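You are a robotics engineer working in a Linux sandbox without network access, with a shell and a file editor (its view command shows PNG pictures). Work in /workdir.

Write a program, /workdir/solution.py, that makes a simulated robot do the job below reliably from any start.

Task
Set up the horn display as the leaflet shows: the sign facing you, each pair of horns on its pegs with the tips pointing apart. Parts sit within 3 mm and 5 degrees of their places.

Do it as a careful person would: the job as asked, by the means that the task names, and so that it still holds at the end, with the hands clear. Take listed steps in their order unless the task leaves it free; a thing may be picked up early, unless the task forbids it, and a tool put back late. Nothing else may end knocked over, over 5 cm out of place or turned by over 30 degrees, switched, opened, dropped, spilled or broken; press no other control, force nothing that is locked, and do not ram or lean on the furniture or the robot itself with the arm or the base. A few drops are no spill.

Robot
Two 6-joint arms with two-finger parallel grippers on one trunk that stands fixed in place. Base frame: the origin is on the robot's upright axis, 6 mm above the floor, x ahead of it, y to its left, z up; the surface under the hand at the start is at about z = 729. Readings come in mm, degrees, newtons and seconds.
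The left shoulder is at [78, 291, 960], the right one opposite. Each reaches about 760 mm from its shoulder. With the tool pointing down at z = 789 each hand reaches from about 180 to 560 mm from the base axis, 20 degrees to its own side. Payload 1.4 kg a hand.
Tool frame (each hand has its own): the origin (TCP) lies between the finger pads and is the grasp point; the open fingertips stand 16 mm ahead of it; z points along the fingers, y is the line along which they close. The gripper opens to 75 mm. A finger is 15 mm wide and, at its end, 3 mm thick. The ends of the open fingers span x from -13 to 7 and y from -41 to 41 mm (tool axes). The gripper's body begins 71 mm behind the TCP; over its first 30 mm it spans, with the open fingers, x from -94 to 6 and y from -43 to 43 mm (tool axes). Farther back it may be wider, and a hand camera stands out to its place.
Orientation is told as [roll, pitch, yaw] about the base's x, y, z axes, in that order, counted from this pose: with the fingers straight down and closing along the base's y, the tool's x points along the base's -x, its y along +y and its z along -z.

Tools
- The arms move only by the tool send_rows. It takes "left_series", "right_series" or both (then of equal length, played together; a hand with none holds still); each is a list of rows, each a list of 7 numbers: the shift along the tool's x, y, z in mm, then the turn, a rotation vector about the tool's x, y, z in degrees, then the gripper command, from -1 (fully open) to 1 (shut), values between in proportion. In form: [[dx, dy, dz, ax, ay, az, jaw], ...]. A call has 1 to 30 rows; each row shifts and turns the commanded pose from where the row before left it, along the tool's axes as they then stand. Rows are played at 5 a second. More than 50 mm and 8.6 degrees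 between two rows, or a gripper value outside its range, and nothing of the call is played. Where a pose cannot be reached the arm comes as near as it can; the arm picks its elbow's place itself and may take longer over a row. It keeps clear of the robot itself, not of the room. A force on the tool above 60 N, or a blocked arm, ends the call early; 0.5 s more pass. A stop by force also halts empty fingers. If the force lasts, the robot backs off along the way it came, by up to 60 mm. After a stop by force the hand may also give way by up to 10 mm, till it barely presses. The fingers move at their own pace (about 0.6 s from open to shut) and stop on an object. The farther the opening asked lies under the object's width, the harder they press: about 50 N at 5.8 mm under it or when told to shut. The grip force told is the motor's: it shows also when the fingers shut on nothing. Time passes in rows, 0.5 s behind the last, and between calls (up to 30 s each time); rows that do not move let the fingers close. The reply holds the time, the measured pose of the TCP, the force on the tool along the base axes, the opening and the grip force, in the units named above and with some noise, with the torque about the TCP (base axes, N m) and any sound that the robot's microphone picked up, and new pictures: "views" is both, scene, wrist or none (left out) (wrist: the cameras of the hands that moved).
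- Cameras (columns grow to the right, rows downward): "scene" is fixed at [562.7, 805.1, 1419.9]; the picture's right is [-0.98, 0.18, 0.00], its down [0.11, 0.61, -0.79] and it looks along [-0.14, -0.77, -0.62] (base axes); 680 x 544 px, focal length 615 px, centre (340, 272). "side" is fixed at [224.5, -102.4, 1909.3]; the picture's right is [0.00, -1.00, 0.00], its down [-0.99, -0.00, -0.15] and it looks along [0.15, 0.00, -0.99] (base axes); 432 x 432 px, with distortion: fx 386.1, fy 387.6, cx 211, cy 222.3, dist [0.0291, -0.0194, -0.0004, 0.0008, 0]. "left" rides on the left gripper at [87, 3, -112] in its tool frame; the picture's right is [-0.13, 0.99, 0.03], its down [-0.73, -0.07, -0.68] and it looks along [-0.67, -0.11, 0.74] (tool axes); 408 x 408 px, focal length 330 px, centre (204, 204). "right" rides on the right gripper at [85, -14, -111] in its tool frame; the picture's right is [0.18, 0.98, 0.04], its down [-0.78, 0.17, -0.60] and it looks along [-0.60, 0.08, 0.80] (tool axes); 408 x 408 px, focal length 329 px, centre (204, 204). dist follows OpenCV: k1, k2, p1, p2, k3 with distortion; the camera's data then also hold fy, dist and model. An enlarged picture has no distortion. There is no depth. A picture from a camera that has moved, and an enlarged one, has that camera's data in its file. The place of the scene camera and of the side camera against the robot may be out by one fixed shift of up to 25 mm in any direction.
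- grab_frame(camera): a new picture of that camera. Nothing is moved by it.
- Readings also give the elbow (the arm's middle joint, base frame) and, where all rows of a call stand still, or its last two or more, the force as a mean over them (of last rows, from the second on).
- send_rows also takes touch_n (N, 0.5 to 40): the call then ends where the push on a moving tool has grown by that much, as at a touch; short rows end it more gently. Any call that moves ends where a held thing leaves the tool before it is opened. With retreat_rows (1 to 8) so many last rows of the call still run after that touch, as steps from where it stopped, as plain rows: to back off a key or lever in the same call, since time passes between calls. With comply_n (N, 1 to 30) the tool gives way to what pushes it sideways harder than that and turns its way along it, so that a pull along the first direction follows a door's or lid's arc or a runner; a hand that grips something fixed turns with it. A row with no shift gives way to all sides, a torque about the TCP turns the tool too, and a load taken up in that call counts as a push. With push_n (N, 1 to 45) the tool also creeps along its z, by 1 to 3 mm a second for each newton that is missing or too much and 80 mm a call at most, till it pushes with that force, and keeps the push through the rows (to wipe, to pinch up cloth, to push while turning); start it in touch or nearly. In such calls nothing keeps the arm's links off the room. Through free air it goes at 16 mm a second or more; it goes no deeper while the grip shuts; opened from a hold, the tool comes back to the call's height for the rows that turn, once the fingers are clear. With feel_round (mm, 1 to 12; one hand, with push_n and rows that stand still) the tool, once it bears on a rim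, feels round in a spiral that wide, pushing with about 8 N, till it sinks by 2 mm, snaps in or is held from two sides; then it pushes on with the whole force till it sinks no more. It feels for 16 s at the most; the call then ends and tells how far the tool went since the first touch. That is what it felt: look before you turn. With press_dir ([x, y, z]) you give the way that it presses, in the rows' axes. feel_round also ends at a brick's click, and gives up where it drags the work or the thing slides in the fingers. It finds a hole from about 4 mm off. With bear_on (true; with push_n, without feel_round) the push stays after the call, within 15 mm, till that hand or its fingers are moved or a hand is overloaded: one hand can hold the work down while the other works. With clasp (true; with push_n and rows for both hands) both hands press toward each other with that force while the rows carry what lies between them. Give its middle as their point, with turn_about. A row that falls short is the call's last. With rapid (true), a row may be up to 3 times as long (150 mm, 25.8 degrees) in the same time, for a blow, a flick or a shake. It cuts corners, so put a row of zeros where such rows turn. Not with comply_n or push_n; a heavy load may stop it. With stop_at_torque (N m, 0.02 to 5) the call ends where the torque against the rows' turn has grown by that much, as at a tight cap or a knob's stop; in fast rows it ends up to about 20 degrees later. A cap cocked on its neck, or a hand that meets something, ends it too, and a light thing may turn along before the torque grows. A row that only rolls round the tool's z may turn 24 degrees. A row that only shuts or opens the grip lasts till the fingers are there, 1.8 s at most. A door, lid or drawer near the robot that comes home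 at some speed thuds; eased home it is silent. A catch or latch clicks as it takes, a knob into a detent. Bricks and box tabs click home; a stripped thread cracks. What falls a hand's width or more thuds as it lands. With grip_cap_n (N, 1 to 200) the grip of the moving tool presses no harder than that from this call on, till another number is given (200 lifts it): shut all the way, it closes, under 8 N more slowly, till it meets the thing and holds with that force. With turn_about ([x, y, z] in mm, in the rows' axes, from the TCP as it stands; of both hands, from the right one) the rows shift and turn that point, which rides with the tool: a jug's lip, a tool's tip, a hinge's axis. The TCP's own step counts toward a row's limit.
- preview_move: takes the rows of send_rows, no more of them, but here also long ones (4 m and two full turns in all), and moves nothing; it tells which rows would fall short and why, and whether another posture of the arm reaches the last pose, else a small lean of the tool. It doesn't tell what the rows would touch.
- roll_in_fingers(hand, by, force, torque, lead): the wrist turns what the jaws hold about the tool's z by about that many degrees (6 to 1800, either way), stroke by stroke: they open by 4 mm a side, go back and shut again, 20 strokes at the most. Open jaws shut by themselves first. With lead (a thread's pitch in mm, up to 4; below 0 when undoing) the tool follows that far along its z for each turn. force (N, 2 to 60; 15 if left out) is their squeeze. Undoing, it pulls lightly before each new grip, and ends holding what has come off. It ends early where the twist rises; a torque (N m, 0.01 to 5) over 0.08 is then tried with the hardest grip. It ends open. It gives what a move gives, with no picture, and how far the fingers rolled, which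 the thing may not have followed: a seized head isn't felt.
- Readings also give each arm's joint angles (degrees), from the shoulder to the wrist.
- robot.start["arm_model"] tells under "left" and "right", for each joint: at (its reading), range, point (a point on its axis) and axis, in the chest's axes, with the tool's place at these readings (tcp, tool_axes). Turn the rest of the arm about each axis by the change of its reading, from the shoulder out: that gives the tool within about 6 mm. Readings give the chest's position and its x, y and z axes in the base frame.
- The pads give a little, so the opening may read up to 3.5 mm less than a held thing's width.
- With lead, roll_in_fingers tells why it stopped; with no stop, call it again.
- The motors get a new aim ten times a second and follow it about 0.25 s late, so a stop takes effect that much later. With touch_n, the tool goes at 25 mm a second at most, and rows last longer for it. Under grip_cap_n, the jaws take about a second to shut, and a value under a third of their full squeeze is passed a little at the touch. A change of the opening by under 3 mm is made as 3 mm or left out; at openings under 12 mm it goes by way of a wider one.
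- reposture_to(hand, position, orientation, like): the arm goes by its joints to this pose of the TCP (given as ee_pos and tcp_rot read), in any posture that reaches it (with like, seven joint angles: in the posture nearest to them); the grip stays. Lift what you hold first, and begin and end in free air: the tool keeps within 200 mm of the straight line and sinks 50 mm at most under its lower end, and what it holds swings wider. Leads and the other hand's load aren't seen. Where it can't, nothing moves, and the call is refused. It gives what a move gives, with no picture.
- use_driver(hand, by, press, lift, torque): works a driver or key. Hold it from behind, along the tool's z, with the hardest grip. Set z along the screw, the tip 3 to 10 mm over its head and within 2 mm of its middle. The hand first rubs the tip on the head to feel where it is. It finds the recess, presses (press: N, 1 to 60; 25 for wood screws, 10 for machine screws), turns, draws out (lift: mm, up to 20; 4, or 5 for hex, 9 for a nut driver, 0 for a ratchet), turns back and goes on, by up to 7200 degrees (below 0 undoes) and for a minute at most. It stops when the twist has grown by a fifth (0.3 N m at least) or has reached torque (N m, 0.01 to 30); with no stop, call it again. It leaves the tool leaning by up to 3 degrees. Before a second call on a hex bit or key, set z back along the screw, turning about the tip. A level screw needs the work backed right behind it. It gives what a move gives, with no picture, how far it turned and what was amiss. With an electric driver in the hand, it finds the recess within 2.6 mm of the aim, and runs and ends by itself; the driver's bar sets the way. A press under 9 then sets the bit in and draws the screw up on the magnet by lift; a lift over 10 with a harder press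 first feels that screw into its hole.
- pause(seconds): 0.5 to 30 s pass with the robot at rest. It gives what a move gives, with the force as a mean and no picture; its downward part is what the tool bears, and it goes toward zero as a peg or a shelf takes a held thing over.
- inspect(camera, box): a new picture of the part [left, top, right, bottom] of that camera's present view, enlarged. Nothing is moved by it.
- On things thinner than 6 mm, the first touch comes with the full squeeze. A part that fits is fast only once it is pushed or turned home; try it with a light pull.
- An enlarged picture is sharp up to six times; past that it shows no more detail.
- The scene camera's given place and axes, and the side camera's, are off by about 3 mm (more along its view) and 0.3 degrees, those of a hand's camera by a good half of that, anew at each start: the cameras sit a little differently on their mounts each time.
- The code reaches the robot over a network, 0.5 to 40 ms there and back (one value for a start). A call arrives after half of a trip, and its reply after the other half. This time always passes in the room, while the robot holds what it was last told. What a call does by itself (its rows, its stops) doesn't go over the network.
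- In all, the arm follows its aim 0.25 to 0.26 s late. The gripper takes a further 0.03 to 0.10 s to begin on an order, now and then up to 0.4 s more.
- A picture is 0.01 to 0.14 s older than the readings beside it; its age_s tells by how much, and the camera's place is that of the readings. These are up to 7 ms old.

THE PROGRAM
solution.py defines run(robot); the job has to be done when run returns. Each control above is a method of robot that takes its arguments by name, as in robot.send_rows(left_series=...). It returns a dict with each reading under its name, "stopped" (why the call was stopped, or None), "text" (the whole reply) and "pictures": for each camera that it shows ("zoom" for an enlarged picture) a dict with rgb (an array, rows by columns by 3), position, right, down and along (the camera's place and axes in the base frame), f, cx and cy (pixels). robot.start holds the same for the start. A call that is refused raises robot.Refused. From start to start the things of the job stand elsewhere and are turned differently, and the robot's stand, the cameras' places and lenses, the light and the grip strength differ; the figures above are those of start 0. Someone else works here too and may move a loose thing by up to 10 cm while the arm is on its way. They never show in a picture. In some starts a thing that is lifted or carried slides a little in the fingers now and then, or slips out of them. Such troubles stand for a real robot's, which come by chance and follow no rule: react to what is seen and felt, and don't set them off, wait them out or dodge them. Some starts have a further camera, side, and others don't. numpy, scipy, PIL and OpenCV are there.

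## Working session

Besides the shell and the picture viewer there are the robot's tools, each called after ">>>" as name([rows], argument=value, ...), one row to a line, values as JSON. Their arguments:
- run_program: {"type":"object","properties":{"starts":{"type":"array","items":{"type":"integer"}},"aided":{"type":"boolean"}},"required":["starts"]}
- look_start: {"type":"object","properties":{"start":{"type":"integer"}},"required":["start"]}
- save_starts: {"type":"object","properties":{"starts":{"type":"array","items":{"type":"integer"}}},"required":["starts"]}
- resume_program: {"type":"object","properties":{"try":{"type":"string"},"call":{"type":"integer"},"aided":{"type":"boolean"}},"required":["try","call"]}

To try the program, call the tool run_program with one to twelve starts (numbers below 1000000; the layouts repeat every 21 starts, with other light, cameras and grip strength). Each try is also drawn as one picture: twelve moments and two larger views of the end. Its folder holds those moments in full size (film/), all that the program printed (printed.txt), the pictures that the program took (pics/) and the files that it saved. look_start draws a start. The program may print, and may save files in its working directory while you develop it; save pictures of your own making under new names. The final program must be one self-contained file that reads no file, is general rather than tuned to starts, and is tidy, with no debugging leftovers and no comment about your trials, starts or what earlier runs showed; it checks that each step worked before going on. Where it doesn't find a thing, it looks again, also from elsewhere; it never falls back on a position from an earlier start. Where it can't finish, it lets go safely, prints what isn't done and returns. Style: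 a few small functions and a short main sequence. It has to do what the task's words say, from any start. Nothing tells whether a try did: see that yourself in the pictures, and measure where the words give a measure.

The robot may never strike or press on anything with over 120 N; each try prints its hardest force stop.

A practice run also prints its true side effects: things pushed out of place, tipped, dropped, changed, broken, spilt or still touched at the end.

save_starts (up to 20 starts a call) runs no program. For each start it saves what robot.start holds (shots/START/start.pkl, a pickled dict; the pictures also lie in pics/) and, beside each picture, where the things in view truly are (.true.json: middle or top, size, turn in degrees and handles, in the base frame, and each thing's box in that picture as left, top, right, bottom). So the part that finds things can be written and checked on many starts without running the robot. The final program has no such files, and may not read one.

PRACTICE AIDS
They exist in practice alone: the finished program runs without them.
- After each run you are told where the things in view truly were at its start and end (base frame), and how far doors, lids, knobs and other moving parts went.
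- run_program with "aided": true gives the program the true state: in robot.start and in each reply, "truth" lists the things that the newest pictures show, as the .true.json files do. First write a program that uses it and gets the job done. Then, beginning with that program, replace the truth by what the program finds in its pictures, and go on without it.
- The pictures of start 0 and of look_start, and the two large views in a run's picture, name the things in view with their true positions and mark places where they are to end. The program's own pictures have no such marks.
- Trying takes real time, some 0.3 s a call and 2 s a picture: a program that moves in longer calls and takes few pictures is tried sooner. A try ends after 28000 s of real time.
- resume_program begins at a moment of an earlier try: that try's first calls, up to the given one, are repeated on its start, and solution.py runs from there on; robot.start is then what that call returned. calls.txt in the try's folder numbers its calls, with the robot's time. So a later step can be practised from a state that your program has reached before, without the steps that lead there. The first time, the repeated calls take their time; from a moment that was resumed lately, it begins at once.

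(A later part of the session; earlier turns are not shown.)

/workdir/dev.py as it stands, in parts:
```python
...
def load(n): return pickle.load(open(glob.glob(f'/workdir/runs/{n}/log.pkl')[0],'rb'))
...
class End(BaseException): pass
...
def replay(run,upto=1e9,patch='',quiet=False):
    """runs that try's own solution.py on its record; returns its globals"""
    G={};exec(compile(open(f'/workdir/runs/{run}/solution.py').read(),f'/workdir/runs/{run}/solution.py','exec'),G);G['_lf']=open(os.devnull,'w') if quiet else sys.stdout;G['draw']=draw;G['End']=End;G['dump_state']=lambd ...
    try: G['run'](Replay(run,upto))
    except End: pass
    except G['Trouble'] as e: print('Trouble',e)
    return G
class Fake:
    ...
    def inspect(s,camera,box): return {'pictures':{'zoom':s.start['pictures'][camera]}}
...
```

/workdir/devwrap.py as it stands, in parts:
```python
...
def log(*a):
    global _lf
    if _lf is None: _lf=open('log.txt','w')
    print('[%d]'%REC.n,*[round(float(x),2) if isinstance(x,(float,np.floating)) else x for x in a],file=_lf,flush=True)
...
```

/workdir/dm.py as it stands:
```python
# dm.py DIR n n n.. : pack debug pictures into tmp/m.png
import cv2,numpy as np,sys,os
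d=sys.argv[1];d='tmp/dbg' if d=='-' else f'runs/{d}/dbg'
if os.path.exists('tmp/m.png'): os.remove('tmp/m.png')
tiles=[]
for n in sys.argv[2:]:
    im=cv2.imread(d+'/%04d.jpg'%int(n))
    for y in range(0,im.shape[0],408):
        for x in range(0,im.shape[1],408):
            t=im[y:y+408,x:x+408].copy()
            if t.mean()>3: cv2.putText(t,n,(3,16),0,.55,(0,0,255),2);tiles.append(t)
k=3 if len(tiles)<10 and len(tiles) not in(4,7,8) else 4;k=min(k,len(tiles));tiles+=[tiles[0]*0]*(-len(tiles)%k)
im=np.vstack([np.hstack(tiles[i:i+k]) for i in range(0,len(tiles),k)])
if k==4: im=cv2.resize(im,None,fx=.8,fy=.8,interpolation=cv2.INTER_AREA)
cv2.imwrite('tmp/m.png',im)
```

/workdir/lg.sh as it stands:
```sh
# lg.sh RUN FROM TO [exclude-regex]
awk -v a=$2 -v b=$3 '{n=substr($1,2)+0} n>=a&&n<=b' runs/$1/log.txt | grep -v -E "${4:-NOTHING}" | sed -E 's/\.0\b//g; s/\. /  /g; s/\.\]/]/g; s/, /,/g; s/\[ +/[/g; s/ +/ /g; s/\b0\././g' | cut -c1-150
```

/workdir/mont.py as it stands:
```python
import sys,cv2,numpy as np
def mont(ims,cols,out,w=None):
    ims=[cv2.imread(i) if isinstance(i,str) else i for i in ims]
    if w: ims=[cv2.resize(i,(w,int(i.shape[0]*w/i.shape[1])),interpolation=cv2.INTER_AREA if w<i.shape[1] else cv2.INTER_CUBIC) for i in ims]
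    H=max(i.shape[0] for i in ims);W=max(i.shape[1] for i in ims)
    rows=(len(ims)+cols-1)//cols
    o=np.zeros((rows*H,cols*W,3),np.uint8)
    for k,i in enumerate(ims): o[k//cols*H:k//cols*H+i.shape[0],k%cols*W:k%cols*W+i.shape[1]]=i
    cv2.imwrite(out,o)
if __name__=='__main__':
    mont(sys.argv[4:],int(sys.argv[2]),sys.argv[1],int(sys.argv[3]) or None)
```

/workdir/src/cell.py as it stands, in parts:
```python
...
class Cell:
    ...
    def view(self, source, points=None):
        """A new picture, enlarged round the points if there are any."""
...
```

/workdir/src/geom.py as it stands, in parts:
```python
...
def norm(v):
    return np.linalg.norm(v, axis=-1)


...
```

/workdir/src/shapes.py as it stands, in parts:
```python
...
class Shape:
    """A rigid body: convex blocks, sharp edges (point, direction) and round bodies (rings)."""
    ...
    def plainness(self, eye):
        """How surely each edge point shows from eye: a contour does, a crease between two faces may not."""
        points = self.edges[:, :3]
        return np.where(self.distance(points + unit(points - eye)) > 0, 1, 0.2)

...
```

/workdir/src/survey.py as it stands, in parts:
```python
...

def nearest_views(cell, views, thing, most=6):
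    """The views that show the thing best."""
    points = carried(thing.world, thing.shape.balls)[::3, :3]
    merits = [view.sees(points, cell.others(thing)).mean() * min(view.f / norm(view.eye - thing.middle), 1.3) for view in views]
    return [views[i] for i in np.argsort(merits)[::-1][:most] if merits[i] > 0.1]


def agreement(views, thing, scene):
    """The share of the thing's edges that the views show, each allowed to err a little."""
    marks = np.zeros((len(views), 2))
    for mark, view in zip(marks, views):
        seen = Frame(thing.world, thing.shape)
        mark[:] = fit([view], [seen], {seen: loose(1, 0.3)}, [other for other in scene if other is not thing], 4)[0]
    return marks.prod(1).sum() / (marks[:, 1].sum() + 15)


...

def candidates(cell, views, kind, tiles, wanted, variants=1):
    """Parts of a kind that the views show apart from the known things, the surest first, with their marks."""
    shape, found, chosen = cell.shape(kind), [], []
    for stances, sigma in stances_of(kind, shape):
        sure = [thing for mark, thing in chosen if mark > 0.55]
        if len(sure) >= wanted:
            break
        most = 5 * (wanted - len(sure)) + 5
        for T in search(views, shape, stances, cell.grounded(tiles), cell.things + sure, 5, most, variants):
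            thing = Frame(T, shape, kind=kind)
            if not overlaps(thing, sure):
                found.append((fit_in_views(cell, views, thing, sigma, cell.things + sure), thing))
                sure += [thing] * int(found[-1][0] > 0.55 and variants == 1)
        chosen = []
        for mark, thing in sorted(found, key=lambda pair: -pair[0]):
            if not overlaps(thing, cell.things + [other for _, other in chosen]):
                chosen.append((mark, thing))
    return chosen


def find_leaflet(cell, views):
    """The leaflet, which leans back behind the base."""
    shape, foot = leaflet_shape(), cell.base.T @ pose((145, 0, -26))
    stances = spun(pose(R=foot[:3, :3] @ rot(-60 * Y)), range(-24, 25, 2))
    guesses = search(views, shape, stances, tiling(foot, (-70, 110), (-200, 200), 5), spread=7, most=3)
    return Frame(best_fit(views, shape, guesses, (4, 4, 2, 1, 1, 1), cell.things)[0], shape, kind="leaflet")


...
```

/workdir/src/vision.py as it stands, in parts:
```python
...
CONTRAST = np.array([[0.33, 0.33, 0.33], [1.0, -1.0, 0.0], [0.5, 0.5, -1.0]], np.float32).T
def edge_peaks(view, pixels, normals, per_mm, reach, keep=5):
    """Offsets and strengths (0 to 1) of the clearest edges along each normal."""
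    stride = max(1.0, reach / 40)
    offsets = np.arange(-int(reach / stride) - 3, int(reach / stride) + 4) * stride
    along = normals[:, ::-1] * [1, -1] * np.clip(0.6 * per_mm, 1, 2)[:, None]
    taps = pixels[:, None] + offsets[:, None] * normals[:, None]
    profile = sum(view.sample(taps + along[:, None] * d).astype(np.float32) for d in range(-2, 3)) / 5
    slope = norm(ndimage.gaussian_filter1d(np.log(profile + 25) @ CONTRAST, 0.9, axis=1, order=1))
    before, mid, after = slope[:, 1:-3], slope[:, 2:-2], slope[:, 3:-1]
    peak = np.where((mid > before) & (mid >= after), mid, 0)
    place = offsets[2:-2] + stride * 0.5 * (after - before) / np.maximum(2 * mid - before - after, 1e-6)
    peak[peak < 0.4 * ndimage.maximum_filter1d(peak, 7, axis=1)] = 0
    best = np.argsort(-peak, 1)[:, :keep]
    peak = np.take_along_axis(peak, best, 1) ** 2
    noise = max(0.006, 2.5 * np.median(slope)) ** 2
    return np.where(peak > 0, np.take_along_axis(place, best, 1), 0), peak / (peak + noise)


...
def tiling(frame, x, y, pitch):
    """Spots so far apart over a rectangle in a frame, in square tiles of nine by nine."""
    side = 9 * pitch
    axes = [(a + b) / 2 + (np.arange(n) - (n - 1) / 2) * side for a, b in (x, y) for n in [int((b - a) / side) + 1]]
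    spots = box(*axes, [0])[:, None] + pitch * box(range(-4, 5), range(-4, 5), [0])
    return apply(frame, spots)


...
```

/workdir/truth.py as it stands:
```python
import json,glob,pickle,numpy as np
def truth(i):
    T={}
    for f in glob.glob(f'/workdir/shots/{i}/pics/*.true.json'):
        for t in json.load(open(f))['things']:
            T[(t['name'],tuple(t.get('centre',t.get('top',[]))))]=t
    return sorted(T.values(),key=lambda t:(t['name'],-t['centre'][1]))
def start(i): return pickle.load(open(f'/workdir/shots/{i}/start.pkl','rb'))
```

```bash
cd /workdir && cat > t20.py <<'E'
from dev import *
import inspect,dev
patch='''
def find_parts(cell,sightings,kind):
    globals()['S']=sightings;raise End()
'''
src=inspect.getsource(dev.edge_peaks);old='max(0.006, 2.5 * np.median(slope))'
VAR={'old':old,'p25':'max(0.006, 3.6 * np.percentile(slope,25))','p10':'max(0.006, 5.5 * np.percentile(slope,10))','view':'max(0.006,3*grain(view))','view5':'max(0.008,4.5*grain(view))'}
def grain(view):
    if not hasattr(view,'g'):
        im=cv2.blur(view.rgb.astype(np.float32),(1,5))[::5]
        view.g=np.median(norm(ndimage.gaussian_filter1d(np.log(im+25)@CONTRAST,.9,axis=1,order=1)))
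    return view.g
R=collections.defaultdict(lambda:([],[]))
for s in sys.argv[1:]:
    G=replay(f'023_start{s}',patch=patch,quiet=True);cell=G['cell'];G['Shape'].plainness=Shape.plainness;G['grain']=grain
    exec(inspect.getsource(dev.edge_terms)+inspect.getsource(dev.fit),G)
    V=[x.view for x in G['S']];print(s,'grain',grain(V[0]),grain(V[12]))
    for kind,n in (('shelf',2),('sign',1),('side',2),('horn',12)):
        tiles = tiling(cell.base.T, (-240, 260), (-550, 550), 4) if kind == "horn" else tiling(cell.base.T, (-240, 130), (-400, 400), 6)
        if kind=='horn':
            G['refine'](cell,G['S']);G['refine'](cell,G['S']);cell.things.append(G['find_leaflet'](cell,V))
        exec(src,G);G['Shape'].plainness=Shape.plainness
        r=G['candidates'](cell,V,kind,tiles,n+1)
        for name,v in VAR.items():
          for w in (1,.2):
            exec(src.replace(old,v),G);G['Shape'].plainness=lambda s,e:np.maximum(Shape.plainness(s,e),w)
            for i,(m,t) in enumerate(r[:n+3]): R[kind,name,w][i>=n].append(G['agreement'](G['nearest_views'](cell,V,t),t,cell.things))
        cell.things+=[t for m,t in r[:n]]
pickle.dump(dict(R),open(f'tmp/t20_{sys.argv[1]}.pkl','wb'))
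E
(python t20.py 35 28 21 > tmp/o1 2>&1 & python t20.py 34 23 31 > tmp/o2 2>&1; wait); cat tmp/o1 tmp/o2; cat > tmp/a.py <<'E'
import pickle,numpy as np
A,B=[pickle.load(open(f'tmp/t20_{s}.pkl','rb')) for s in (35,34)]
for k in A:
    t,f=[np.sort(A[k][i]+B[k][i]) for i in (0,1)]
    print(k,t[:3].round(2),np.median(t).round(2),'false',f[-3:].round(2),np.median(f).round(2))
E
python - < tmp/a.py
```

```text
35 grain 0.00952792 0.006080622
28 grain 0.0091449 0.012953518
21 grain 0.009408228 0.007357437
34 grain 0.007244128 0.007665595
23 grain 0.011618154 0.00818162
31 grain 0.004827331 0.008728558
('shelf', 'old', 1) [0.52 0.53 0.56] 0.59 false [0.35 0.35 0.36] 0.26
('shelf', 'old', 0.2) [0.47 0.51 0.53] 0.56 false [0.38 0.4  0.42] 0.28
('shelf', 'p25', 1) [0.6  0.63 0.63] 0.68 false [0.39 0.39 0.4 ] 0.3
('shelf', 'p25', 0.2) [0.57 0.62 0.62] 0.65 false [0.42 0.44 0.46] 0.31
('shelf', 'p10', 1) [0.64 0.66 0.67] 0.72 false [0.41 0.41 0.42] 0.32
('shelf', 'p10', 0.2) [0.61 0.66 0.66] 0.7 false [0.44 0.46 0.47] 0.33
('shelf', 'view', 1) [0.63 0.65 0.67] 0.73 false [0.37 0.38 0.39] 0.29
('shelf', 'view', 0.2) [0.6  0.65 0.65] 0.71 false [0.42 0.44 0.45] 0.31
('shelf', 'view5', 1) [0.58 0.6  0.63] 0.7 false [0.34 0.34 0.36] 0.26
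('shelf', 'view5', 0.2) [0.54 0.59 0.61] 0.67 false [0.39 0.39 0.42] 0.28
('sign', 'old', 1) [0.52 0.56 0.59] 0.6 false [0.32 0.34 0.35] 0.27
('sign', 'old', 0.2) [0.58 0.6  0.63] 0.64 false [0.32 0.32 0.38] 0.28
('sign', 'p25', 1) [0.66 0.7  0.7 ] 0.71 false [0.38 0.39 0.4 ] 0.32
('sign', 'p25', 0.2) [0.72 0.73 0.74] 0.74 false [0.39 0.41 0.41] 0.33
('sign', 'p10', 1) [0.72 0.74 0.74] 0.75 false [0.41 0.42 0.42] 0.34
('sign', 'p10', 0.2) [0.76 0.77 0.78] 0.78 false [0.41 0.41 0.45] 0.35
('sign', 'view', 1) [0.72 0.76 0.76] 0.77 false [0.38 0.4  0.43] 0.3
('sign', 'view', 0.2) [0.77 0.78 0.79] 0.79 false [0.39 0.41 0.42] 0.31
('sign', 'view5', 1) [0.65 0.7  0.71] 0.72 false [0.34 0.37 0.39] 0.27
('sign', 'view5', 0.2) [0.72 0.74 0.74] 0.75 false [0.35 0.37 0.38] 0.27
('side', 'old', 1) [0.32 0.37 0.38] 0.44 false [0.27 0.28 0.29] 0.23
('side', 'old', 0.2) [0.37 0.41 0.43] 0.49 false [0.26 0.28 0.28] 0.22
('side', 'p25', 1) [0.38 0.45 0.46] 0.52 false [0.31 0.33 0.35] 0.26
('side', 'p25', 0.2) [0.42 0.51 0.52] 0.57 false [0.3  0.32 0.34] 0.26
('side', 'p10', 1) [0.42 0.5  0.51] 0.56 false [0.34 0.34 0.36] 0.27
('side', 'p10', 0.2) [0.45 0.57 0.57] 0.61 false [0.32 0.33 0.35] 0.27
('side', 'view', 1) [0.43 0.52 0.52] 0.57 false [0.3  0.3  0.31] 0.22
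('side', 'view', 0.2) [0.47 0.59 0.59] 0.63 false [0.28 0.29 0.31] 0.21
('side', 'view5', 1) [0.36 0.44 0.46] 0.52 false [0.27 0.27 0.29] 0.18
('side', 'view5', 0.2) [0.4  0.51 0.53] 0.58 false [0.25 0.26 0.29] 0.18
('horn', 'old', 1) [0.34 0.44 0.45] 0.68 false [0.41 0.43 0.44] 0.36
('horn', 'old', 0.2) [0.34 0.44 0.45] 0.68 false [0.41 0.43 0.44] 0.36
('horn', 'p25', 1) [0.41 0.52 0.53] 0.74 false [0.46 0.48 0.5 ] 0.4
('horn', 'p25', 0.2) [0.41 0.52 0.53] 0.74 false [0.46 0.48 0.5 ] 0.4
('horn', 'p10', 1) [0.44 0.55 0.56] 0.77 false [0.46 0.53 0.53] 0.42
('horn', 'p10', 0.2) [0.44 0.55 0.56] 0.77 false [0.46 0.53 0.53] 0.42
('horn', 'view', 1) [0.44 0.55 0.58] 0.78 false [0.48 0.49 0.61] 0.38
('horn', 'view', 0.2) [0.44 0.55 0.58] 0.78 false [0.48 0.49 0.61] 0.38
('horn', 'view5', 1) [0.38 0.48 0.53] 0.77 false [0.43 0.44 0.56] 0.35
('horn', 'view5', 0.2) [0.38 0.48 0.53] 0.77 false [0.43 0.44 0.56] 0.35
```

```bash
cd /workdir && ls tmp/cases* ; (python cases.py 023_start34 023_start28 > tmp/o1 2>&1 & python cases.py 023_start31 > tmp/o2 2>&1; wait); tail -3 tmp/o1 tmp/o2; ls -la tmp/cases*; df -h /workdir | tail -1
```

```text
tmp/cases_021_start14.pkl
tmp/cases_021_start2.pkl
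tmp/cases_021_start7.pkl
Still running in the background as job /tmp/bash_jobs.1000/ba7365eddfba (pid 7617).
```

```bash
cd /workdir && grep -n -E "#####|==|TROUBLE|AUDIT|look_for|NO MOVE|follow_base" runs/023_start32/log.txt | cut -c1-170 | sed -n 1,60p
```

```text
1:[117] ##### left side 210.2
2:[117] == hand over 4.33 left side  [56.6 -0.  88.2] [-9.1  0.  -4.1] [0. 0. 0.]
26:[172] == mount 0.28 right side  [-1.6 -0.1 65.7] [ 6.7 -0.  -7.4] [0. 0. 0.]
44:[202]   AUDIT 0.7 [-0.2 -0.1 -0.   0.   0.1 -0. ]
45:[203] ##### right side 284.8
46:[203] == hand over 5.72 right side  [ 0.8 -0.  67. ] [-2.1  0.  -9.8] [0. 0. 0.]
70:[253] == hand over 3.22 left side  [-43.6  -0.   18.3] [ 9.2 -0.   4. ] [0. 0. 0.]
81:[280] == mount 0.24 right side  [-1.6  0.  66.2] [ 4.1  0.  -9.1] [0. 0. 0.]
98:[314]   AUDIT 0.65 [-0.  -0.4 -0.  -0.2 -0.  -0.2]
99:[315] ##### lower shelf 374.2
100:[315] == mount 1.25 right shelf  [ -0.  -12.9   6.7] [ 0.  -2.6 -9.7] [0. 0. 0.]
131:[390]   AUDIT 0.72 [-0.4  0.6  0.1 -0.  -0.2 -0.1]
132:[391] ##### upper shelf 420.8
133:[391] == mount 1.93 right shelf  [-0.   3.1  6.4] [ 0.  -3.4 -9.4] [0. 0. 0.]
163:[456]   AUDIT 0.76 [ 0.   0.6 -0.1 -0.1 -0.1 -0. ]
164:[457] ##### sign 461.6
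165:[457] == mount 3.16 right sign  [ 0.  -1.2 50.6] [-0.   3.1 -9.5] [ 0. -8.  0.]
201:[534]   AUDIT 0.81 [ 0.3  1.7  9.5  0.1 -0.4  0.1]
202:[534] == mount 1.29 right sign  [ 2.  -1.9 62.6] [ 2.6  3.  -9.2] [ 0. -6.  0.]
212:[554] TROUBLE the sign is stuck
213:[560] follow_base 0.48 [ 2.2  0.3 -1.1  0.1 -0.7 -1. ] 0.58
214:[567] look_for 110 0.22 [-74.  111.4 -86.   -1.1  -0.  146.8]
```

```bash
cd /workdir && bash lg.sh 023_start32 485 556; ls runs/023_start32/dbg | tail -8; python dm.py 023_start32 534
```

```text
[487] meas sign [1.46] [[.78,157]] seat [.1 0 -.3 -.1 -.2 -0 ] piv [0 -0 -.1]
[492] meas sign [1.34,1.3] [[.75,193],[.66,261],[.61,186]] seat [1.2 -0 -.3 -.1 -.1 -.1] piv [-.3 .9 2.1]
[492] off [6.3 -.1 42.4 -.4 -.8 -0 ]
[493] ease [.3 -.2 -7 ] push [-1.6 -.8 -2.1] [.2,-.5,-.5]
[497] meas sign [1.33,1.31] [[.79,190],[.66,247],[.58,180]] seat [-.8 -.1 -.3 -.1 .6 -0 ] piv [1 .7 -1.1]
[497] off [3.9 -.3 32.7 .2 .5 -0 ]
[505] settle 8 .76 F[-.5,-.5,-.9] g5.1/50 lag[-1.1 -2.9 -1.6]
[506] rub? [-1.1 -.8 27.4 -1.6 -.7 27.6] push [.3 .2 -.8] [2.4,-.4,.6]
[510] meas sign [1.4,1.34] [[.81,182],[.65,251],[.6,166]] seat [.1 0 .3 .2 -.2 .2] piv [.2 -.9 -.2]
[510] off [3.2 -1.5 26.8 .1 -.1 -0 ]
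[510] PLUNGED 0 [-.8 -1.4 26.8 -.8 -1.4 27.2] rim 32.79 push [.5 .3 -.8] drift [.5 .4] F[2.4,-.4,.6] g5.1/50 lag[-.6 -2.6 -2.3]
[512] ease [1.5 .9 -.4] push [-1 .1 .5] [-2.4,.4,-.4]
[516] meas sign [1.39,1.34] [[.81,173],[.66,254],[.59,171]] seat [-.1 .1 -.6 -.5 -.1 -.2] piv [-0 -1.2 -.2]
[516] off [3.4 -1.2 26.9 0 0 .1]
[521] settle 5 .69 F[4,.8,-.3] g5.1/50 lag[-2.2 -3.1 -2.7]
[522] rub? [.4 -.5 18.7 .7 -.6 18.4] push [1.1 .3 -.2] [1.6,0,-.2]
[526] meas sign [1.37,1.3] [[.79,176],[.66,243],[.57,153]] seat [.3 -.1 .8 .5 .2 .1] piv [.1 .5 .5]
[526] off [3.3 .9 18.1 .1 0 .1]
[526] PLUNGED 0 [1.2 .7 18.1 .7 .8 18.7] rim 23.32 push [1.5 .4 -.2] drift [.5 .4] F[1.6,0,-.2] g5.1/50 lag[-.8 -2.7 -2.8]
[528] ease [2.8 -.5 .2] push [2.6 -.7 -1.6] [-1.2,-.7,-.1]
[528] righted [3.7 1.1 18.2 -.1 -4.1 -.1] F[-1.2,-.7,-.1] g5.1/50 lag[0 -3.2 -3 ]
[534] meas sign [1.01,1.4] [[.85,168],[.67,258],[.63,128]] seat [.3 1.7 9.5 .1 -.4 .1] piv [-1.9 2.2 2.9]
[534] AUDIT .81 [.3 1.7 9.5 .1 -.4 .1]
[534] == mount 1.29 right sign [2 -1.9 62.6] [2.6 3 -9.2] [0 -6 0]
[540] meas sign [1.61] [[.84,218]] seat [0 -0 -.1 -0 0 -0 ] piv [-.8 .8 .3]
[541] ease [4.7 3.6 -13 ] push [-1.7 -.9 -.4] [-2.2,-.1,-1.2]
[542] ease [9.4 7.2 -26 ] push [-2.1 -1.6 -.9] [-2.8,-.2,-1.6]
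[546] meas sign [1.6] [[.84,205]] seat [0 -0 -.1 -0 0 -0 ] piv [1.2 -.2 1.8]
[547] ease [4 3.6 -10.6] push [.8 .1 1.4] [-2,-.8,-.7]
[548] ease [7.9 7.2 -21.2] push [.2 .2 2 ] [.3,.2,.2]
[548] settle 0 .8 F[.3,.2,.2] g29.4/0 lag[-1.3 -2.3 1.3]
[550] grip 9.6 5.1 [1.9 -3.8 -2.3 1.1 .2 -1.1] F[1.3,-.4,5.4] g9.6/32 lag[-5.4 -.3 1 ]
[551] ease [0 0 10.5] push [-10.7 .7 -4 ] [-4.8,.7,-.3]
[554] TROUBLE the sign is stuck
0492.jpg
0497.jpg
0510.jpg
0516.jpg
0526.jpg
0534.jpg
0540.jpg
0546.jpg
```

View /workdir/tmp/m.png

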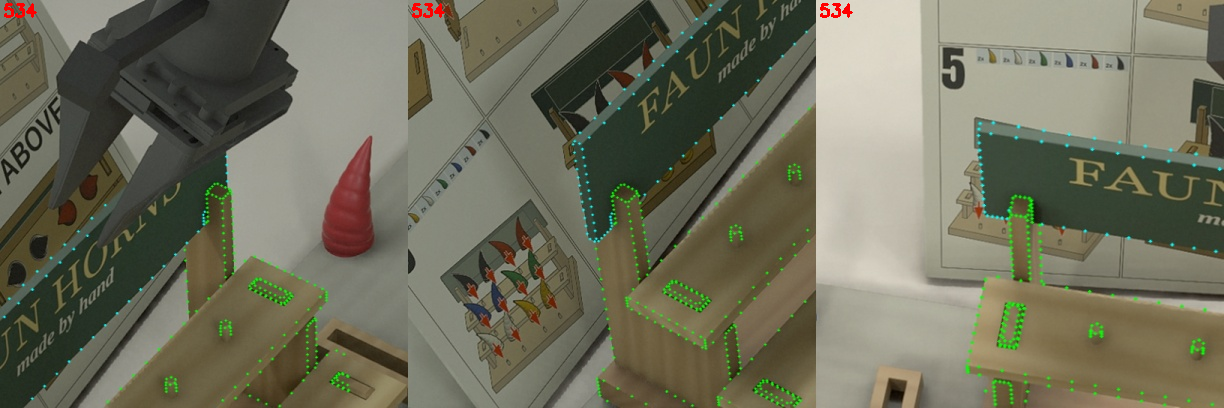

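```bash
cd /workdir && for s in 34 21 23 31 27 29; do echo "== $s"; grep -E "##### (sign|.*shelf|.*side)|== .*(sign|shelf)|TROUBLE|look_for|NO MOVE" runs/023_start$s/log.txt | cut -c1-130 | head -26; done
```

```text
== 34
[214] ##### left side 368.3
[268] TROUBLE the place for the side is not where it should be
[324] ##### right side 491.0
[374] ##### lower shelf 543.1
[374] == mount 1.5 left shelf  [ -0.  -20.3   5. ] [ 0.   6.4 -7.7] [0. 0. 0.]
[442] ##### upper shelf 594.7
[442] == mount 2.08 right shelf  [-0.  19.7  5.4] [ 0.  -5.7 -8.2] [0. 0. 0.]
[512] ##### sign 639.8
[512] == mount 2.1 right sign  [ 0.  -1.2 48.4] [-0.   3.1 -9.5] [ 0. -6.  0.]
[605] == mount 0.97 left sign  [-0.  26.9 56. ] [ 0.  -9.1 -4.1] [ 0. -6.  0.]
[630] TROUBLE no free way was found for the arm
[636] == mount 1.3 left sign  [-0.2 25.4 56. ] [-0.  -9.2 -4. ] [ 0. -6.  0.]
[637] TROUBLE no free way was found for the arm
[643] == mount 2.11 left sign  [-0.2 25.4 56. ] [-0.  -9.2 -4. ] [ 0. -6.  0.]
[644] TROUBLE no free way was found for the arm
[650] == mount 2.92 left sign  [-0.2 25.4 56. ] [-0.  -9.2 -4. ] [ 0. -6.  0.]
[651] TROUBLE no free way was found for the arm
[657] == mount 3.72 left sign  [-0.2 25.4 56. ] [-0.  -9.2 -4. ] [ 0. -6.  0.]
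[658] TROUBLE no free way was found for the arm
[664] == mount 4.53 left sign  [-0.2 25.4 56. ] [-0.  -9.2 -4. ] [ 0. -6.  0.]
[665] TROUBLE no free way was found for the arm
[671] == mount 5.34 left sign  [-0.2 25.4 56. ] [-0.  -9.2 -4. ] [ 0. -6.  0.]
[672] TROUBLE no free way was found for the arm
[678] == mount 6.15 left sign  [-0.2 25.4 56. ] [-0.  -9.2 -4. ] [ 0. -6.  0.]
[679] TROUBLE no free way was found for the arm
[685] == mount 6.95 left sign  [-0.2 25.4 56. ] [-0.  -9.2 -4. ] [ 0. -6.  0.]
== 21
[124] ##### left side 214.0
[205] ##### right side 281.2
[255] TROUBLE the right arm was stopped (out of reach)
[323] ##### lower shelf 387.7
[323] == mount 1.5 right shelf  [ -0.  -27.3   6.1] [ 0.  -4.2 -9.1] [0. 0. 0.]
[406] ##### upper shelf 440.0
[406] == mount 2.6 right shelf  [  0.  -12.5   4.3] [-0.  -3.4 -9.4] [0. 2. 0.]
[462] ##### sign 484.8
[462] == hand over 12.73 right sign  [  0.  -12.4  51.7] [  0.   0. -10.] [0. 0. 0.]
[527] == mount 6.71 left sign  [  0.2 127.8  65.5] [  0. -10.   0.] [  0. -10.   0.]
[559] TROUBLE something is in the way of the left hand
[567] == hand over 8.58 left sign  [  0.2 127.4  65.5] [  0. -10.  -0.] [0. 0. 0.]
[606] == mount 6.51 right sign  [ -0.1 -42.   58.9] [-0.   9.1 -4.1] [  0. -12.   0.]
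[723] look_for 20 0.75 [ 0.9  1.7  2.2 -0.  -0.   0.1]
[948] look_for 20 0.68 [ 2.8 -0.7  3.2  0.  -0.   0.5]
[1297] look_for 20 0.76 [ -5.3   6.5  -0.1 -12.9  -2.9 -37.8]
[1430] look_for 20 0.75 [-2.2  0.1  1.  -0.  -0.  -0.5]
== 23
[111] ##### left side 187.5
[169] ##### right side 239.6
[251] ##### lower shelf 321.6
[251] == mount 1.07 right shelf  [-0.   0.8  5.1] [  0.   -0.9 -10. ] [0. 0. 0.]
[321] ##### upper shelf 365.4
[321] == mount 1.49 right shelf  [-0.  12.2  4.8] [ 0.   2.6 -9.7] [0. 0. 0.]
[386] ##### sign 411.0
[386] == mount 1.03 right sign  [ 0.  -1.2 48.5] [-0.   3.1 -9.5] [ 0. -6.  0.]
[498] TROUBLE something is in the way of the right hand
[506] == mount 1.55 right sign  [ 0.3 -2.7 52.3] [ 0.2  3.  -9.5] [ 0. -6.  0.]
[581] == mount 3.15 left sign  [-0.  85.5 54.8] [ 0.  -9.9 -1. ] [ 0. -6.  0.]
[767] == mount -0.26 left sign  [ 1.4 81.9 61.3] [-0.1 -9.9 -1.3] [ 0. -6.  0.]
[953] == mount -0.37 left sign  [ 0.2 81.1 59.6] [-0.  -9.9 -1.2] [ 0. -6.  0.]
[1247] look_for 20 0.65 [ 3.1  0.7  3.2 -0.  -0.   4.5]
== 31
[282] ##### left side 488.1
[387] ##### right side 582.1
[468] ##### lower shelf 649.0
[468] == mount 1.84 left shelf  [-0.  21.9  4.3] [ 0.  -7.1 -7.1] [0. 0. 0.]
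[538] ##### upper shelf 696.4
[538] == hand over 7.92 right shelf  [  0.  -36.2   5.3] [-0.   5.7 -8.2] [0. 0. 0.]
[595] == mount 3.72 left shelf  [ 0.  36.2  0.9] [ 0.  -7.1 -7. ] [ 0. -6.  0.]
[646] ##### sign 776.0
[646] == hand over 11.94 right sign  [ -0.  -22.8  61.3] [ 0.  -5.  -8.7] [0. 0. 0.]
[719] == mount 4.3 left sign  [ -0.1 102.7  67. ] [ 0.  -9.1 -4. ] [  0. -10.   0.]
[883] TROUBLE the left arm was stopped (out of reach)
[890] == hand over 6.02 left sign  [-0.1 99.  64.4] [-0.1 -8.7 -4.9] [0. 0. 0.]
[923] == hand over 5.06 right sign  [ 0.3 10.4 61. ] [-0.   5.  -8.7] [0. 0. 0.]
[961] == mount 3.79 left sign  [  0.1 103.9  49.2] [-0.  -9.8 -2.1] [  0. -10.   0.]
[1007] TROUBLE something is in the way of the left hand
[1016] == mount 2.69 left sign  [  0.1 104.6  49.2] [ 0.  -9.9 -1.5] [ 0. -6.  0.]
[1022] TROUBLE no free way was found for the arm
[1031] == mount 3.53 left sign  [  0.1 104.6  49.2] [-0.  -9.9 -1.5] [ 0. -6.  0.]
[1054] TROUBLE something is in the way of the left hand
[1063] == mount 5.44 left sign  [  0.7 109.6  48.4] [-0.  -9.9 -1.6] [ 0. -6.  0.]
[1086] TROUBLE something is in the way of the left hand
[1094] == mount 6.28 left sign  [  0.1 104.2  49. ] [-0.1 -9.9 -1.7] [ 0. -6.  0.]
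[1118] TROUBLE something is in the way of the left hand
[1127] == mount 7.01 left sign  [ -0.  103.1  49.4] [-0.  -9.9 -1.7] [ 0. -6.  0.]
[1309] look_for 20 0.52 [-1.1 -0.1  1.9  0.  -0.  -1.8]
[1566] look_for 20 0.71 [ 0.3  2.8  0.   0.   0.  -1.2]
== 27
[130] ##### left side 245.7
[222] ##### right side 325.7
[365] ##### lower shelf 480.7
[365] == mount 1.38 right shelf  [-0.   3.8  6.1] [ 0.  -4.2 -9.1] [0. 0. 0.]
[439] ##### upper shelf 529.5
[439] == mount 3.56 right shelf  [ 0.  26.6  4.1] [-0.   4.2 -9.1] [ 0. -2.  0.]
[499] ##### sign 576.2
[499] == hand over 8.52 right sign  [  0.  -36.5  67.9] [  0.   0. -10.] [0. 0. 0.]
[566] == hand over 4.25 left sign  [ 0.2 63.  58.1] [ 0.  -9.2 -4. ] [0. 0. 0.]
[604] == mount 1.13 right sign  [  0.5 -39.2  65.1] [-0.   9.5 -3.1] [ 0. -6.  0.]
[743] TROUBLE the left arm was stopped (stopped in row 5 (left hand): the held thing left the tool; the commanded pose is now the 
[758] look_for 110 0.63 [  60.    68.5 -152.9   83.2   43.8    3.4]
[793] look_for 20 0.71 [-1.4 -0.6 -0.6  0.   0.   0.2]
[912] look_for 20 0.66 [ -8.9 -12.   -2.7  13.2   9.4  55.1]
[927] TROUBLE something is in the way of the left hand
[941] look_for 110 0.58 [  3.2  -2.5   0.6  -6.7 -22.1   1.5]
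[979] look_for 20 0.67 [ 2.6 -4.2 -1.1  0.8 -1.6 -8.9]
[1016] look_for 20 0.68 [  2.7  10.7   0.2  -0.1   0.  -20.7]
[1097] look_for 20 0.64 [ 0.4 -2.  -1.1 -0.   0.   0.2]
[1181] look_for 20 0.62 [-5.2  2.3 -1.9  0.   0.1  3.7]
[1409] look_for 20 0.63 [-0.1 -2.6  4.5  1.  -0.2 -7.1]
== 29
[135] ##### left side 225.9
[186] ##### right side 266.3
[237] ##### lower shelf 323.2
[237] == mount 1.33 right shelf  [-0.   0.8  5. ] [  0.   -0.9 -10. ] [0. 0. 0.]
[238] TROUBLE there is no room for the arm
[251] look_for 110 0.52 [-1.6 -2.2  1.4 -0.2  0.  -0.1]
[251] == mount 1.34 right shelf  [-0.   0.8  7. ] [  0.   -0.9 -10. ] [0. 0. 0.]
[252] TROUBLE there is no room for the arm
[258] look_for 110 0.0 None
[258] == hand over 14.97 right shelf  [   0.  -105.1    7. ] [  0.   0. -10.] [0. 0. 0.]
[320] == mount 0.34 left shelf  [-0.  22.6  1.3] [-0.  -8.2 -5.7] [0. 0. 0.]
[365] ##### upper shelf 450.6
```

```bash
cd /workdir && cat src/plan.py
```

```text
# ---------------------------------------------------------------- choosing grips
# A grip: the tool's pose on the part, how the open hand stands aside from that pose,
# how the part is tilted when it is put down, the width held, and a cost.
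GRIP = np.dtype([*((name, float, (4, 4)) for name in ("pose", "aside", "tilt")), ("width", float), ("cost", float)])
SPARE = {"side": 26, "sign": 24, "shelf": 10, "horn": 11}
HOVER = {"side": (0, 0, 32), "sign": (0, 0, 42), "shelf": (-10, 0, 30), "horn": (0, 0, 26)}
MOUTH = {"side": -TENON_DEPTH, "sign": SIGN_CUT, "shelf": -SHELF_THICK, "horn": 0.0}
LEANS = {"shelf": {0: 0, 2: 0.5, 4: 1.1, 6: 2, 8: 3.7, 10: 6.7}, "sign": {4: 0.6, 6: 0, 8: 1, 10: 2.5, 12: 4.5, 14: 7, 16: 11}}
STAND_OFF = 50.0
Move = collections.namedtuple("Move", "cost how arm grip target next_grip", defaults=[None] * 5)
NO_MOVE = Move(np.inf)


def cheapest(moves):
    return min([NO_MOVE, *moves], key=lambda move: move.cost)


def dearer(move, extra):
    return move._replace(cost=move.cost + extra)


def grip_list(poses, widths, costs):
    return np.rec.fromarrays([poses, *[np.broadcast_to(np.eye(4), np.shape(poses))] * 2, widths, costs], GRIP)


def joined(lists):
    return np.concatenate(lists).view(np.recarray)


def grips_at(spots, turns, pitches, depth):
    """Grips on spots (x, y, z, width, cost) so far ahead of the tool's origin, pitched about the jaws' line."""
    spots, R = np.array(spots, float), (turns[:, None] @ rot(np.outer(pitches, Y)) @ DOWN).reshape(-1, 3, 3)
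    T = pose(spots[:, None, :3], R) @ pose(-depth * Z)
    return grip_list(T.reshape(-1, 4, 4), *np.repeat(spots[:, 3:], len(R), 0).T)


def horn_grips(cell, height, fan, depth):
    """Grips all round a horn at some height, square to its bend."""
    (centre, lower), (radius, _) = horn_line(np.array([height, height - 7]) / HORN_HEIGHT)
    bend = rot(np.degrees(np.arctan2(centre[0] - lower[0], 7)) * Y)
    spot = (*centre * cell.scale, 2 * radius * cell.scale, (height / 20) ** 2 + ((depth - 7) / 4) ** 2)
    grips, rings = grips_at([spot], bend @ rot(np.outer(range(6, 360, 12), Z)), range(-fan, fan + 1, 6), depth), cell.shape("horn").rings
    x, _, z = apply(inv(grips.pose), rings[:, :3]).T
    covered = (z < 16) & (z - 20 < x) & (x < FINGER_FRONT)
    grips.width = np.maximum(grips.width, 2 * (rings[:, 3:4] * covered).max(0))
    return grips[grips.width < spot[3] + 4.5]


@functools.lru_cache(maxsize=None)
def all_grips(cell, arm, kind, pinches=False):
    """The grips that fit a kind of part, cheaper where they hold it better; pinches are with the fingertips."""
    k, fan = np.array([cell.scale] * 4 + [1]), range(-114, 115, 6)
    along_x, along_y, along_z = rot([90 * Z, -90 * Z]), rot([0 * Z, 180 * Z]), rot([90 * X, -90 * X])
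    if kind == "side":
        faces = [(x, 0, z, SIDE_THICK, (x / 45) ** 2) for x, z in (
            (-40, 18), (-15, 20), (0, 40), (0, 62), (20, 40), (20, 62), (45, 30), (45, 60), (52, 85), (52, 108))]
        sets = [grips_at(faces * k, along_y, fan, 4),
                grips_at([(NOTCH_X, 0, z, 27, 2.5) for z in (96, 112)] * k, along_x, fan, 12)]
    elif kind == "sign":
        faces = [(0, y, z, SIGN_THICK, (y / 70) ** 2 + 0.3 * (z > 60)) for y in range(-132, 133, 12) for z in (30, 46, 56, 63)]
        sets = [grips_at(faces * k, along_x, fan, 4)]
    elif kind == "shelf":
        edges = [(0, y, z, SHELF_WIDTH, (y / 50) ** 2) for y in range(-105, 106, 15) for z in (-4, -2)]
        faces = [(-17, y, -SHELF_THICK / 2, SHELF_THICK, (y / 70) ** 2 + 0.5) for y in range(-80, 81, 20)]
        front = grips_at(faces * k, along_z, range(-140, -39, 10), 4)
        sets = [front, grip_list(turn(180 * Z) @ front.pose, front.width, front.cost)]
        for lean in (0, -4, 4):
            sets.append(grips_at(edges * k, along_x, range(-60, 61, 5 if lean == 0 else 15), 9))
            sets[-1].aside = pose(9 * Z, rot(lean * sets[-1].pose[:, 1, :3])) @ pose(-9 * Z)
            sets[-1].cost += abs(lean) / 8
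    else:
        sets = [horn_grips(cell, height, 120, 7) for height in (12, 17, 24, 31)]
        sets += [horn_grips(cell, height, 156, depth) for height in (8, 18, 29, 42) for depth in (11, 14, 17) if pinches]
    grips = joined(sets)
    upper = arm.hand_balls[:, 2] < -15
    part = [Frame(np.eye(4), cell.shape(kind))]
    return grips[clearance(carried(grips.pose, arm.opened(grips.width)[:, upper]), part) > 1]


def leaning(kind, grips, sense):
    """Each grip with the board leaning by each of the small angles at which it still goes home."""
    (angles, costs), pivot = np.tile(np.transpose(list(LEANS[kind].items())), len(grips)), MOUTH[kind] * Z
    grips = np.repeat(grips, len(LEANS[kind]))
    if len(grips):
        grips.tilt = pose(pivot, rot(np.outer(sense * angles, Y))) @ pose(-pivot)
        grips.cost += costs
    return grips


def standable(arm, grips):
    """The grips with which a horn can be stood up, at worst tipped so little that it rights itself."""
    if not len(grips):
        return grips
    tips, grips = np.arange(0, 22, 3), grips.copy()
    axes = unit(np.cross(grips.pose[:, :3, 2], -Z))
    tipped = pose(np.multiply.outer(HORN_GIRTH[0] * np.sin(np.radians(tips)), Z)[:, None],
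                  rot(np.multiply.outer(tips, axes).reshape(-1, 3)).reshape(len(tips), -1, 3, 3))
    balls = arm.opened(grips.width)
    gaps = np.array([(apply(T @ grips.pose, balls[..., :3])[..., 2] - balls[..., 3]).min(-1) for T in tipped])
    choice = ((tips[:, None] / 10) ** 2 + 6 * np.exp(-gaps / 2)).argmin(0), np.arange(len(grips))
    grips.tilt, grips.cost = tipped[choice], grips.cost + (tips[choice[0]] / 10) ** 2
    return grips[gaps[choice] > 1]


def rate(cell, arm, thing, poses, grips, stations=5):
    """The cost of having the thing in each grip at each pose.

    It is high where joints or fingers have little room, and where a step has failed before.
    The arm has to reach so many stations: hovering, halfway down, there, and twice backed off.
    """
    T, lift = poses[:, None] @ (grips.tilt @ grips.pose), HOVER[thing.kind][2] * Z
    body = arm.hand_balls[arm.hand_balls[:, 3] > 15]
    floors = np.minimum(cell.grounded(poses[:, :3, 3])[:, 2:], cell.mat.world[2, 3])
    above = (T[..., 2, :3] @ body[:, :3].T + T[..., 2, 3:] - body[:, 3]).min(-1) > floors - 1
    room = np.zeros(above.shape)
    room[above] = arm.reach(pose(lift) @ T[above])[1]
    costs, at = np.where(room > 1, grips.cost + 12 / np.maximum(room, 1), np.inf), np.nonzero(room > 1)
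    if stations > 1 and len(at[0]):
        shut, opened = T[at], T[at] @ grips.aside[at[1]]
        postures, rooms = arm.reach(np.array([pose(lift) @ shut, pose(lift / 2) @ shut]
                                             + [opened @ pose(-back * STAND_OFF * Z) for back in (0, 0.4, 1)]))
        room = rooms[:stations].min(0)
        obstacles = cell.obstacles(thing) + cell.other(arm).parts(cell.other(arm).rest)
        gaps = np.where(room > 1, 12.0, -9)
        for station in (2, 0, 1, 3, 4):
            live = gaps > -1
            if live.any():
                balls = arm.balls(postures[station, live], grips.width[at[1][live]] + SPARE[thing.kind] * (station > 1))
                gaps[live] = np.minimum(gaps[live], arm.gaps(postures[station, live], balls, obstacles, 12).min(1))
        cramped = 12 / np.maximum(room, 1) + 6 * np.exp(-np.maximum(gaps, -1) / 2) + (rooms.min(0) < 1)
        tried = sum(np.exp(-(((T[at] - mishap) * [2, 2, 2, 0.01]) ** 2).sum((1, 2))) for mishap in cell.mishaps)
        costs[at] = np.where(gaps > -1, grips.cost[at[1]] + cramped + tried, np.inf)
    return costs


def usable(cell, arm, thing, T, grips, stations=5):
    """The grips that work on the thing at a pose, with the cost of that added."""
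    grips = grips.copy()
    if len(grips):
        grips.cost = rate(cell, arm, thing, T[None], grips, stations)[0]
    return grips[np.isfinite(grips.cost)]


def ways_to_take(cell, arm, thing):
    """The grips that work on a loose thing. Beside a lying horn, the lower finger opens less than the upper."""
    grips = joined([all_grips(cell, arm, thing.kind, not upright(thing)), *cell.last_grips.get(thing, [])])
    if thing.kind == "horn" and not upright(thing):
        slopes = (thing.T @ grips.pose)[:, 2, 1]
        grips.aside = pose(np.outer(np.clip(1.6 * slopes, -0.85, 0.85) * SPARE["horn"] / 2, Y))
    return usable(cell, arm, thing, thing.T, grips)


def mounting(cell, arm, thing, T, grips):
    """The grips with which the thing can be put in its place."""
    if thing.kind in LEANS:
        return usable(cell, arm, thing, T, leaning(thing.kind, grips, -np.sign(T[0, 0])), 3)
    return usable(cell, arm, thing, T, grips)


def some(cell, grips, count=50):
    """A varied choice among the cheaper grips."""
    return grips[np.argsort(grips.cost - 0.8 * cell.random.gumbel(size=len(grips)))[:count]]


def crowding(gaps):
    return np.where(gaps > 12, 600 / (gaps ** 2 + 1), np.inf)


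def plan_hand_over(cell, thing, giver, first, taker, second):
    """The cheapest way to pass the thing from hand to hand in the air."""
    first, second, random, best = some(cell, first), some(cell, second), cell.random, NO_MOVE
    if not (len(first) and len(second)):
        return best
    spare, backs = SPARE[thing.kind], pose(np.outer((0, -STAND_OFF), Z))[:, None]
    hands = carried(second.pose @ backs, taker.opened(second.width + spare))
    pairs = np.array([crowding(clearance(hands, giver.hand_parts(grip.pose, grip.width + spare), 60).min(0)) for grip in first])
    R = rot(random.normal(0, 35, (900, 3))) @ rot(np.outer(random.uniform(0, 360, 900), Z))
    poses = pose(random.uniform((280, -150, 950), (560, 150, 1150), (900, 3)), R) @ pose(-thing.shape.middle)
    poses = poses[clearance(carried(poses, thing.shape.balls), cell.obstacles(thing)) > 25]
    sides = (giver, first), (taker, second)
    hopes = [(giving[:, None] + pairs + taking).min() for giving, taking in zip(
        *(rate(cell, arm, thing, poses, grips, 1) for arm, grips in sides))]
    poses = poses[np.argsort(hopes)[:20]]
    for T, giving, taking in zip(poses, *(rate(cell, arm, thing, poses, grips) for arm, grips in sides)):
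        balls = taker.balls(taker.reach(T @ second.pose @ backs)[0], second.width + spare)
        hopes = giving + (pairs + taking).min(1)
        for i in np.argsort(hopes)[:5]:
            if hopes[i] < best.cost:
                parts = giver.parts(giver.reach(T @ first.pose[i])[0], first.width[i] + spare)
                costs = giving[i] + taking + crowding(clearance(balls, parts, 60).min(0))
                best = cheapest([best, Move(costs.min(), "hand over", giver, first[i], T, second[costs.argmin()])])
    return best


def plan_board_regrip(cell, thing, entries, exits):
    """Pass the board to the other hand: for good, or else to get it back in a better grip."""
    exits = [(arm, grip_list(grips.pose, grips.width, grips.cost)) for arm, grips in exits]
    best = cheapest(plan_hand_over(cell, thing, *entry, *exit) for entry in entries for exit in exits if entry[0] is not exit[0])
    for (arm, first), (last, second), _ in itertools.product(entries, exits, range(4)):
        if arm is last and len(first) and len(second) and best.cost > 8 + second.cost.min():
            helper = cell.other(arm)
            back = plan_hand_over(cell, thing, helper, all_grips(cell, helper, thing.kind), arm, second)
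            if back.arm:
                between_grip = grip_list([back.grip.pose], [back.grip.width], [back.cost])
                best = cheapest([best, plan_hand_over(cell, thing, arm, first, helper, between_grip)])
    return best


def plan_set_down(cell, thing, giver, first, taker, second, stances):
    """The cheapest way to set the thing down in one of the stances and take it anew."""
    spots = cell.bare_spots[clearance(np.insert(cell.bare_spots + 15 * Z, 3, 0, 1)[:, None], cell.others(thing), 50) > 42]
    if not (len(spots) and len(first) and len(second)):
        return NO_MOVE
    first, second = some(cell, first), some(cell, second)
    sides = (giver, first), (taker, grip_list(second.pose, second.width, second.cost))
    poses = pose(cell.random.choice(spots, 500)) @ cell.random.choice(spun(stances, range(0, 360, 10)), 500)
    poses = poses[clearance(carried(poses, thing.shape.balls), cell.others(thing) + cell.unknown) > 12]
    poses = poses[np.argsort(sum(rate(cell, arm, thing, poses, grips, 1).min(1) for arm, grips in sides))[:24]]
    return cheapest(Move(giving.min() + taking.min(), "set down", giver, first[giving.argmin()], T)
                    for T, giving, taking in zip(poses, *(rate(cell, arm, thing, poses, grips) for arm, grips in sides)))


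def plan_horn_regrip(cell, horn, entries, exits):
    """Stand the horn where it can be taken to its peg; else anywhere; else lay it where it can be stood up."""
    best, entries = NO_MOVE, [(arm, grips) for arm, grips in entries if len(grips)]
    upright = [(arm, standable(arm, some(cell, all_grips(cell, arm, "horn"), 600))) for arm in cell.arms]
    anyhow = [option for option, (_, grips) in zip(upright, exits) if len(grips)]
    for extra, options in ((0, exits), (7, anyhow)):
        for (giver, first), option in itertools.product(entries, options):
            if best.cost > extra + first.cost.min() + 3:
                move = plan_set_down(cell, horn, giver, standable(giver, first), *option, np.eye(4))
                best = cheapest([best, dearer(move, extra)])
    options = [(9, *option) for option in upright] + [(18, arm, all_grips(cell, arm, "horn")) for arm in cell.arms]
    for (extra, taker, second), (giver, first) in itertools.product(options, entries):
        if best.cost > extra + first.cost.min() + 5:
            second = second[second.pose[:, 2, 2] > -0.75]
            move = plan_set_down(cell, horn, giver, first, taker, second, pose(4 * Z) @ lying(horn.shape))
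            best = cheapest([best, dearer(move, extra)])
    return best


def plan(cell, thing, goal):
    """The next move that brings a thing, loose or in a hand, toward its goal."""
    holders = [arm for arm in cell.arms if arm.held is thing]
    if holders:
        entries = [(arm, grip_list([inv(thing.T)], [arm.opening], [0])) for arm in holders]
    else:
        entries = [(arm, ways_to_take(cell, arm, thing)) for arm in cell.arms]
    best = cheapest(Move(grips.cost.min(), "mount", arm, grips[grips.cost.argmin()], T)
                    for arm, first in entries for T in goal for grips in [mounting(cell, arm, thing, T, first)] if len(grips))
    best = dearer(best, sum(3 * arm.doubts ** 2 + 12 * (arm.opening < 19) for arm in holders if thing.kind == "horn"))
    if best.cost < 5 + 3 * len(holders):
        return best
    exits = [(arm, joined([mounting(cell, arm, thing, T, all_grips(cell, arm, thing.kind)) for T in goal])) for arm in cell.arms]
    regrip = plan_horn_regrip if thing.kind == "horn" else plan_board_regrip
    return cheapest([best, dearer(regrip(cell, thing, entries, exits), 1)])
```

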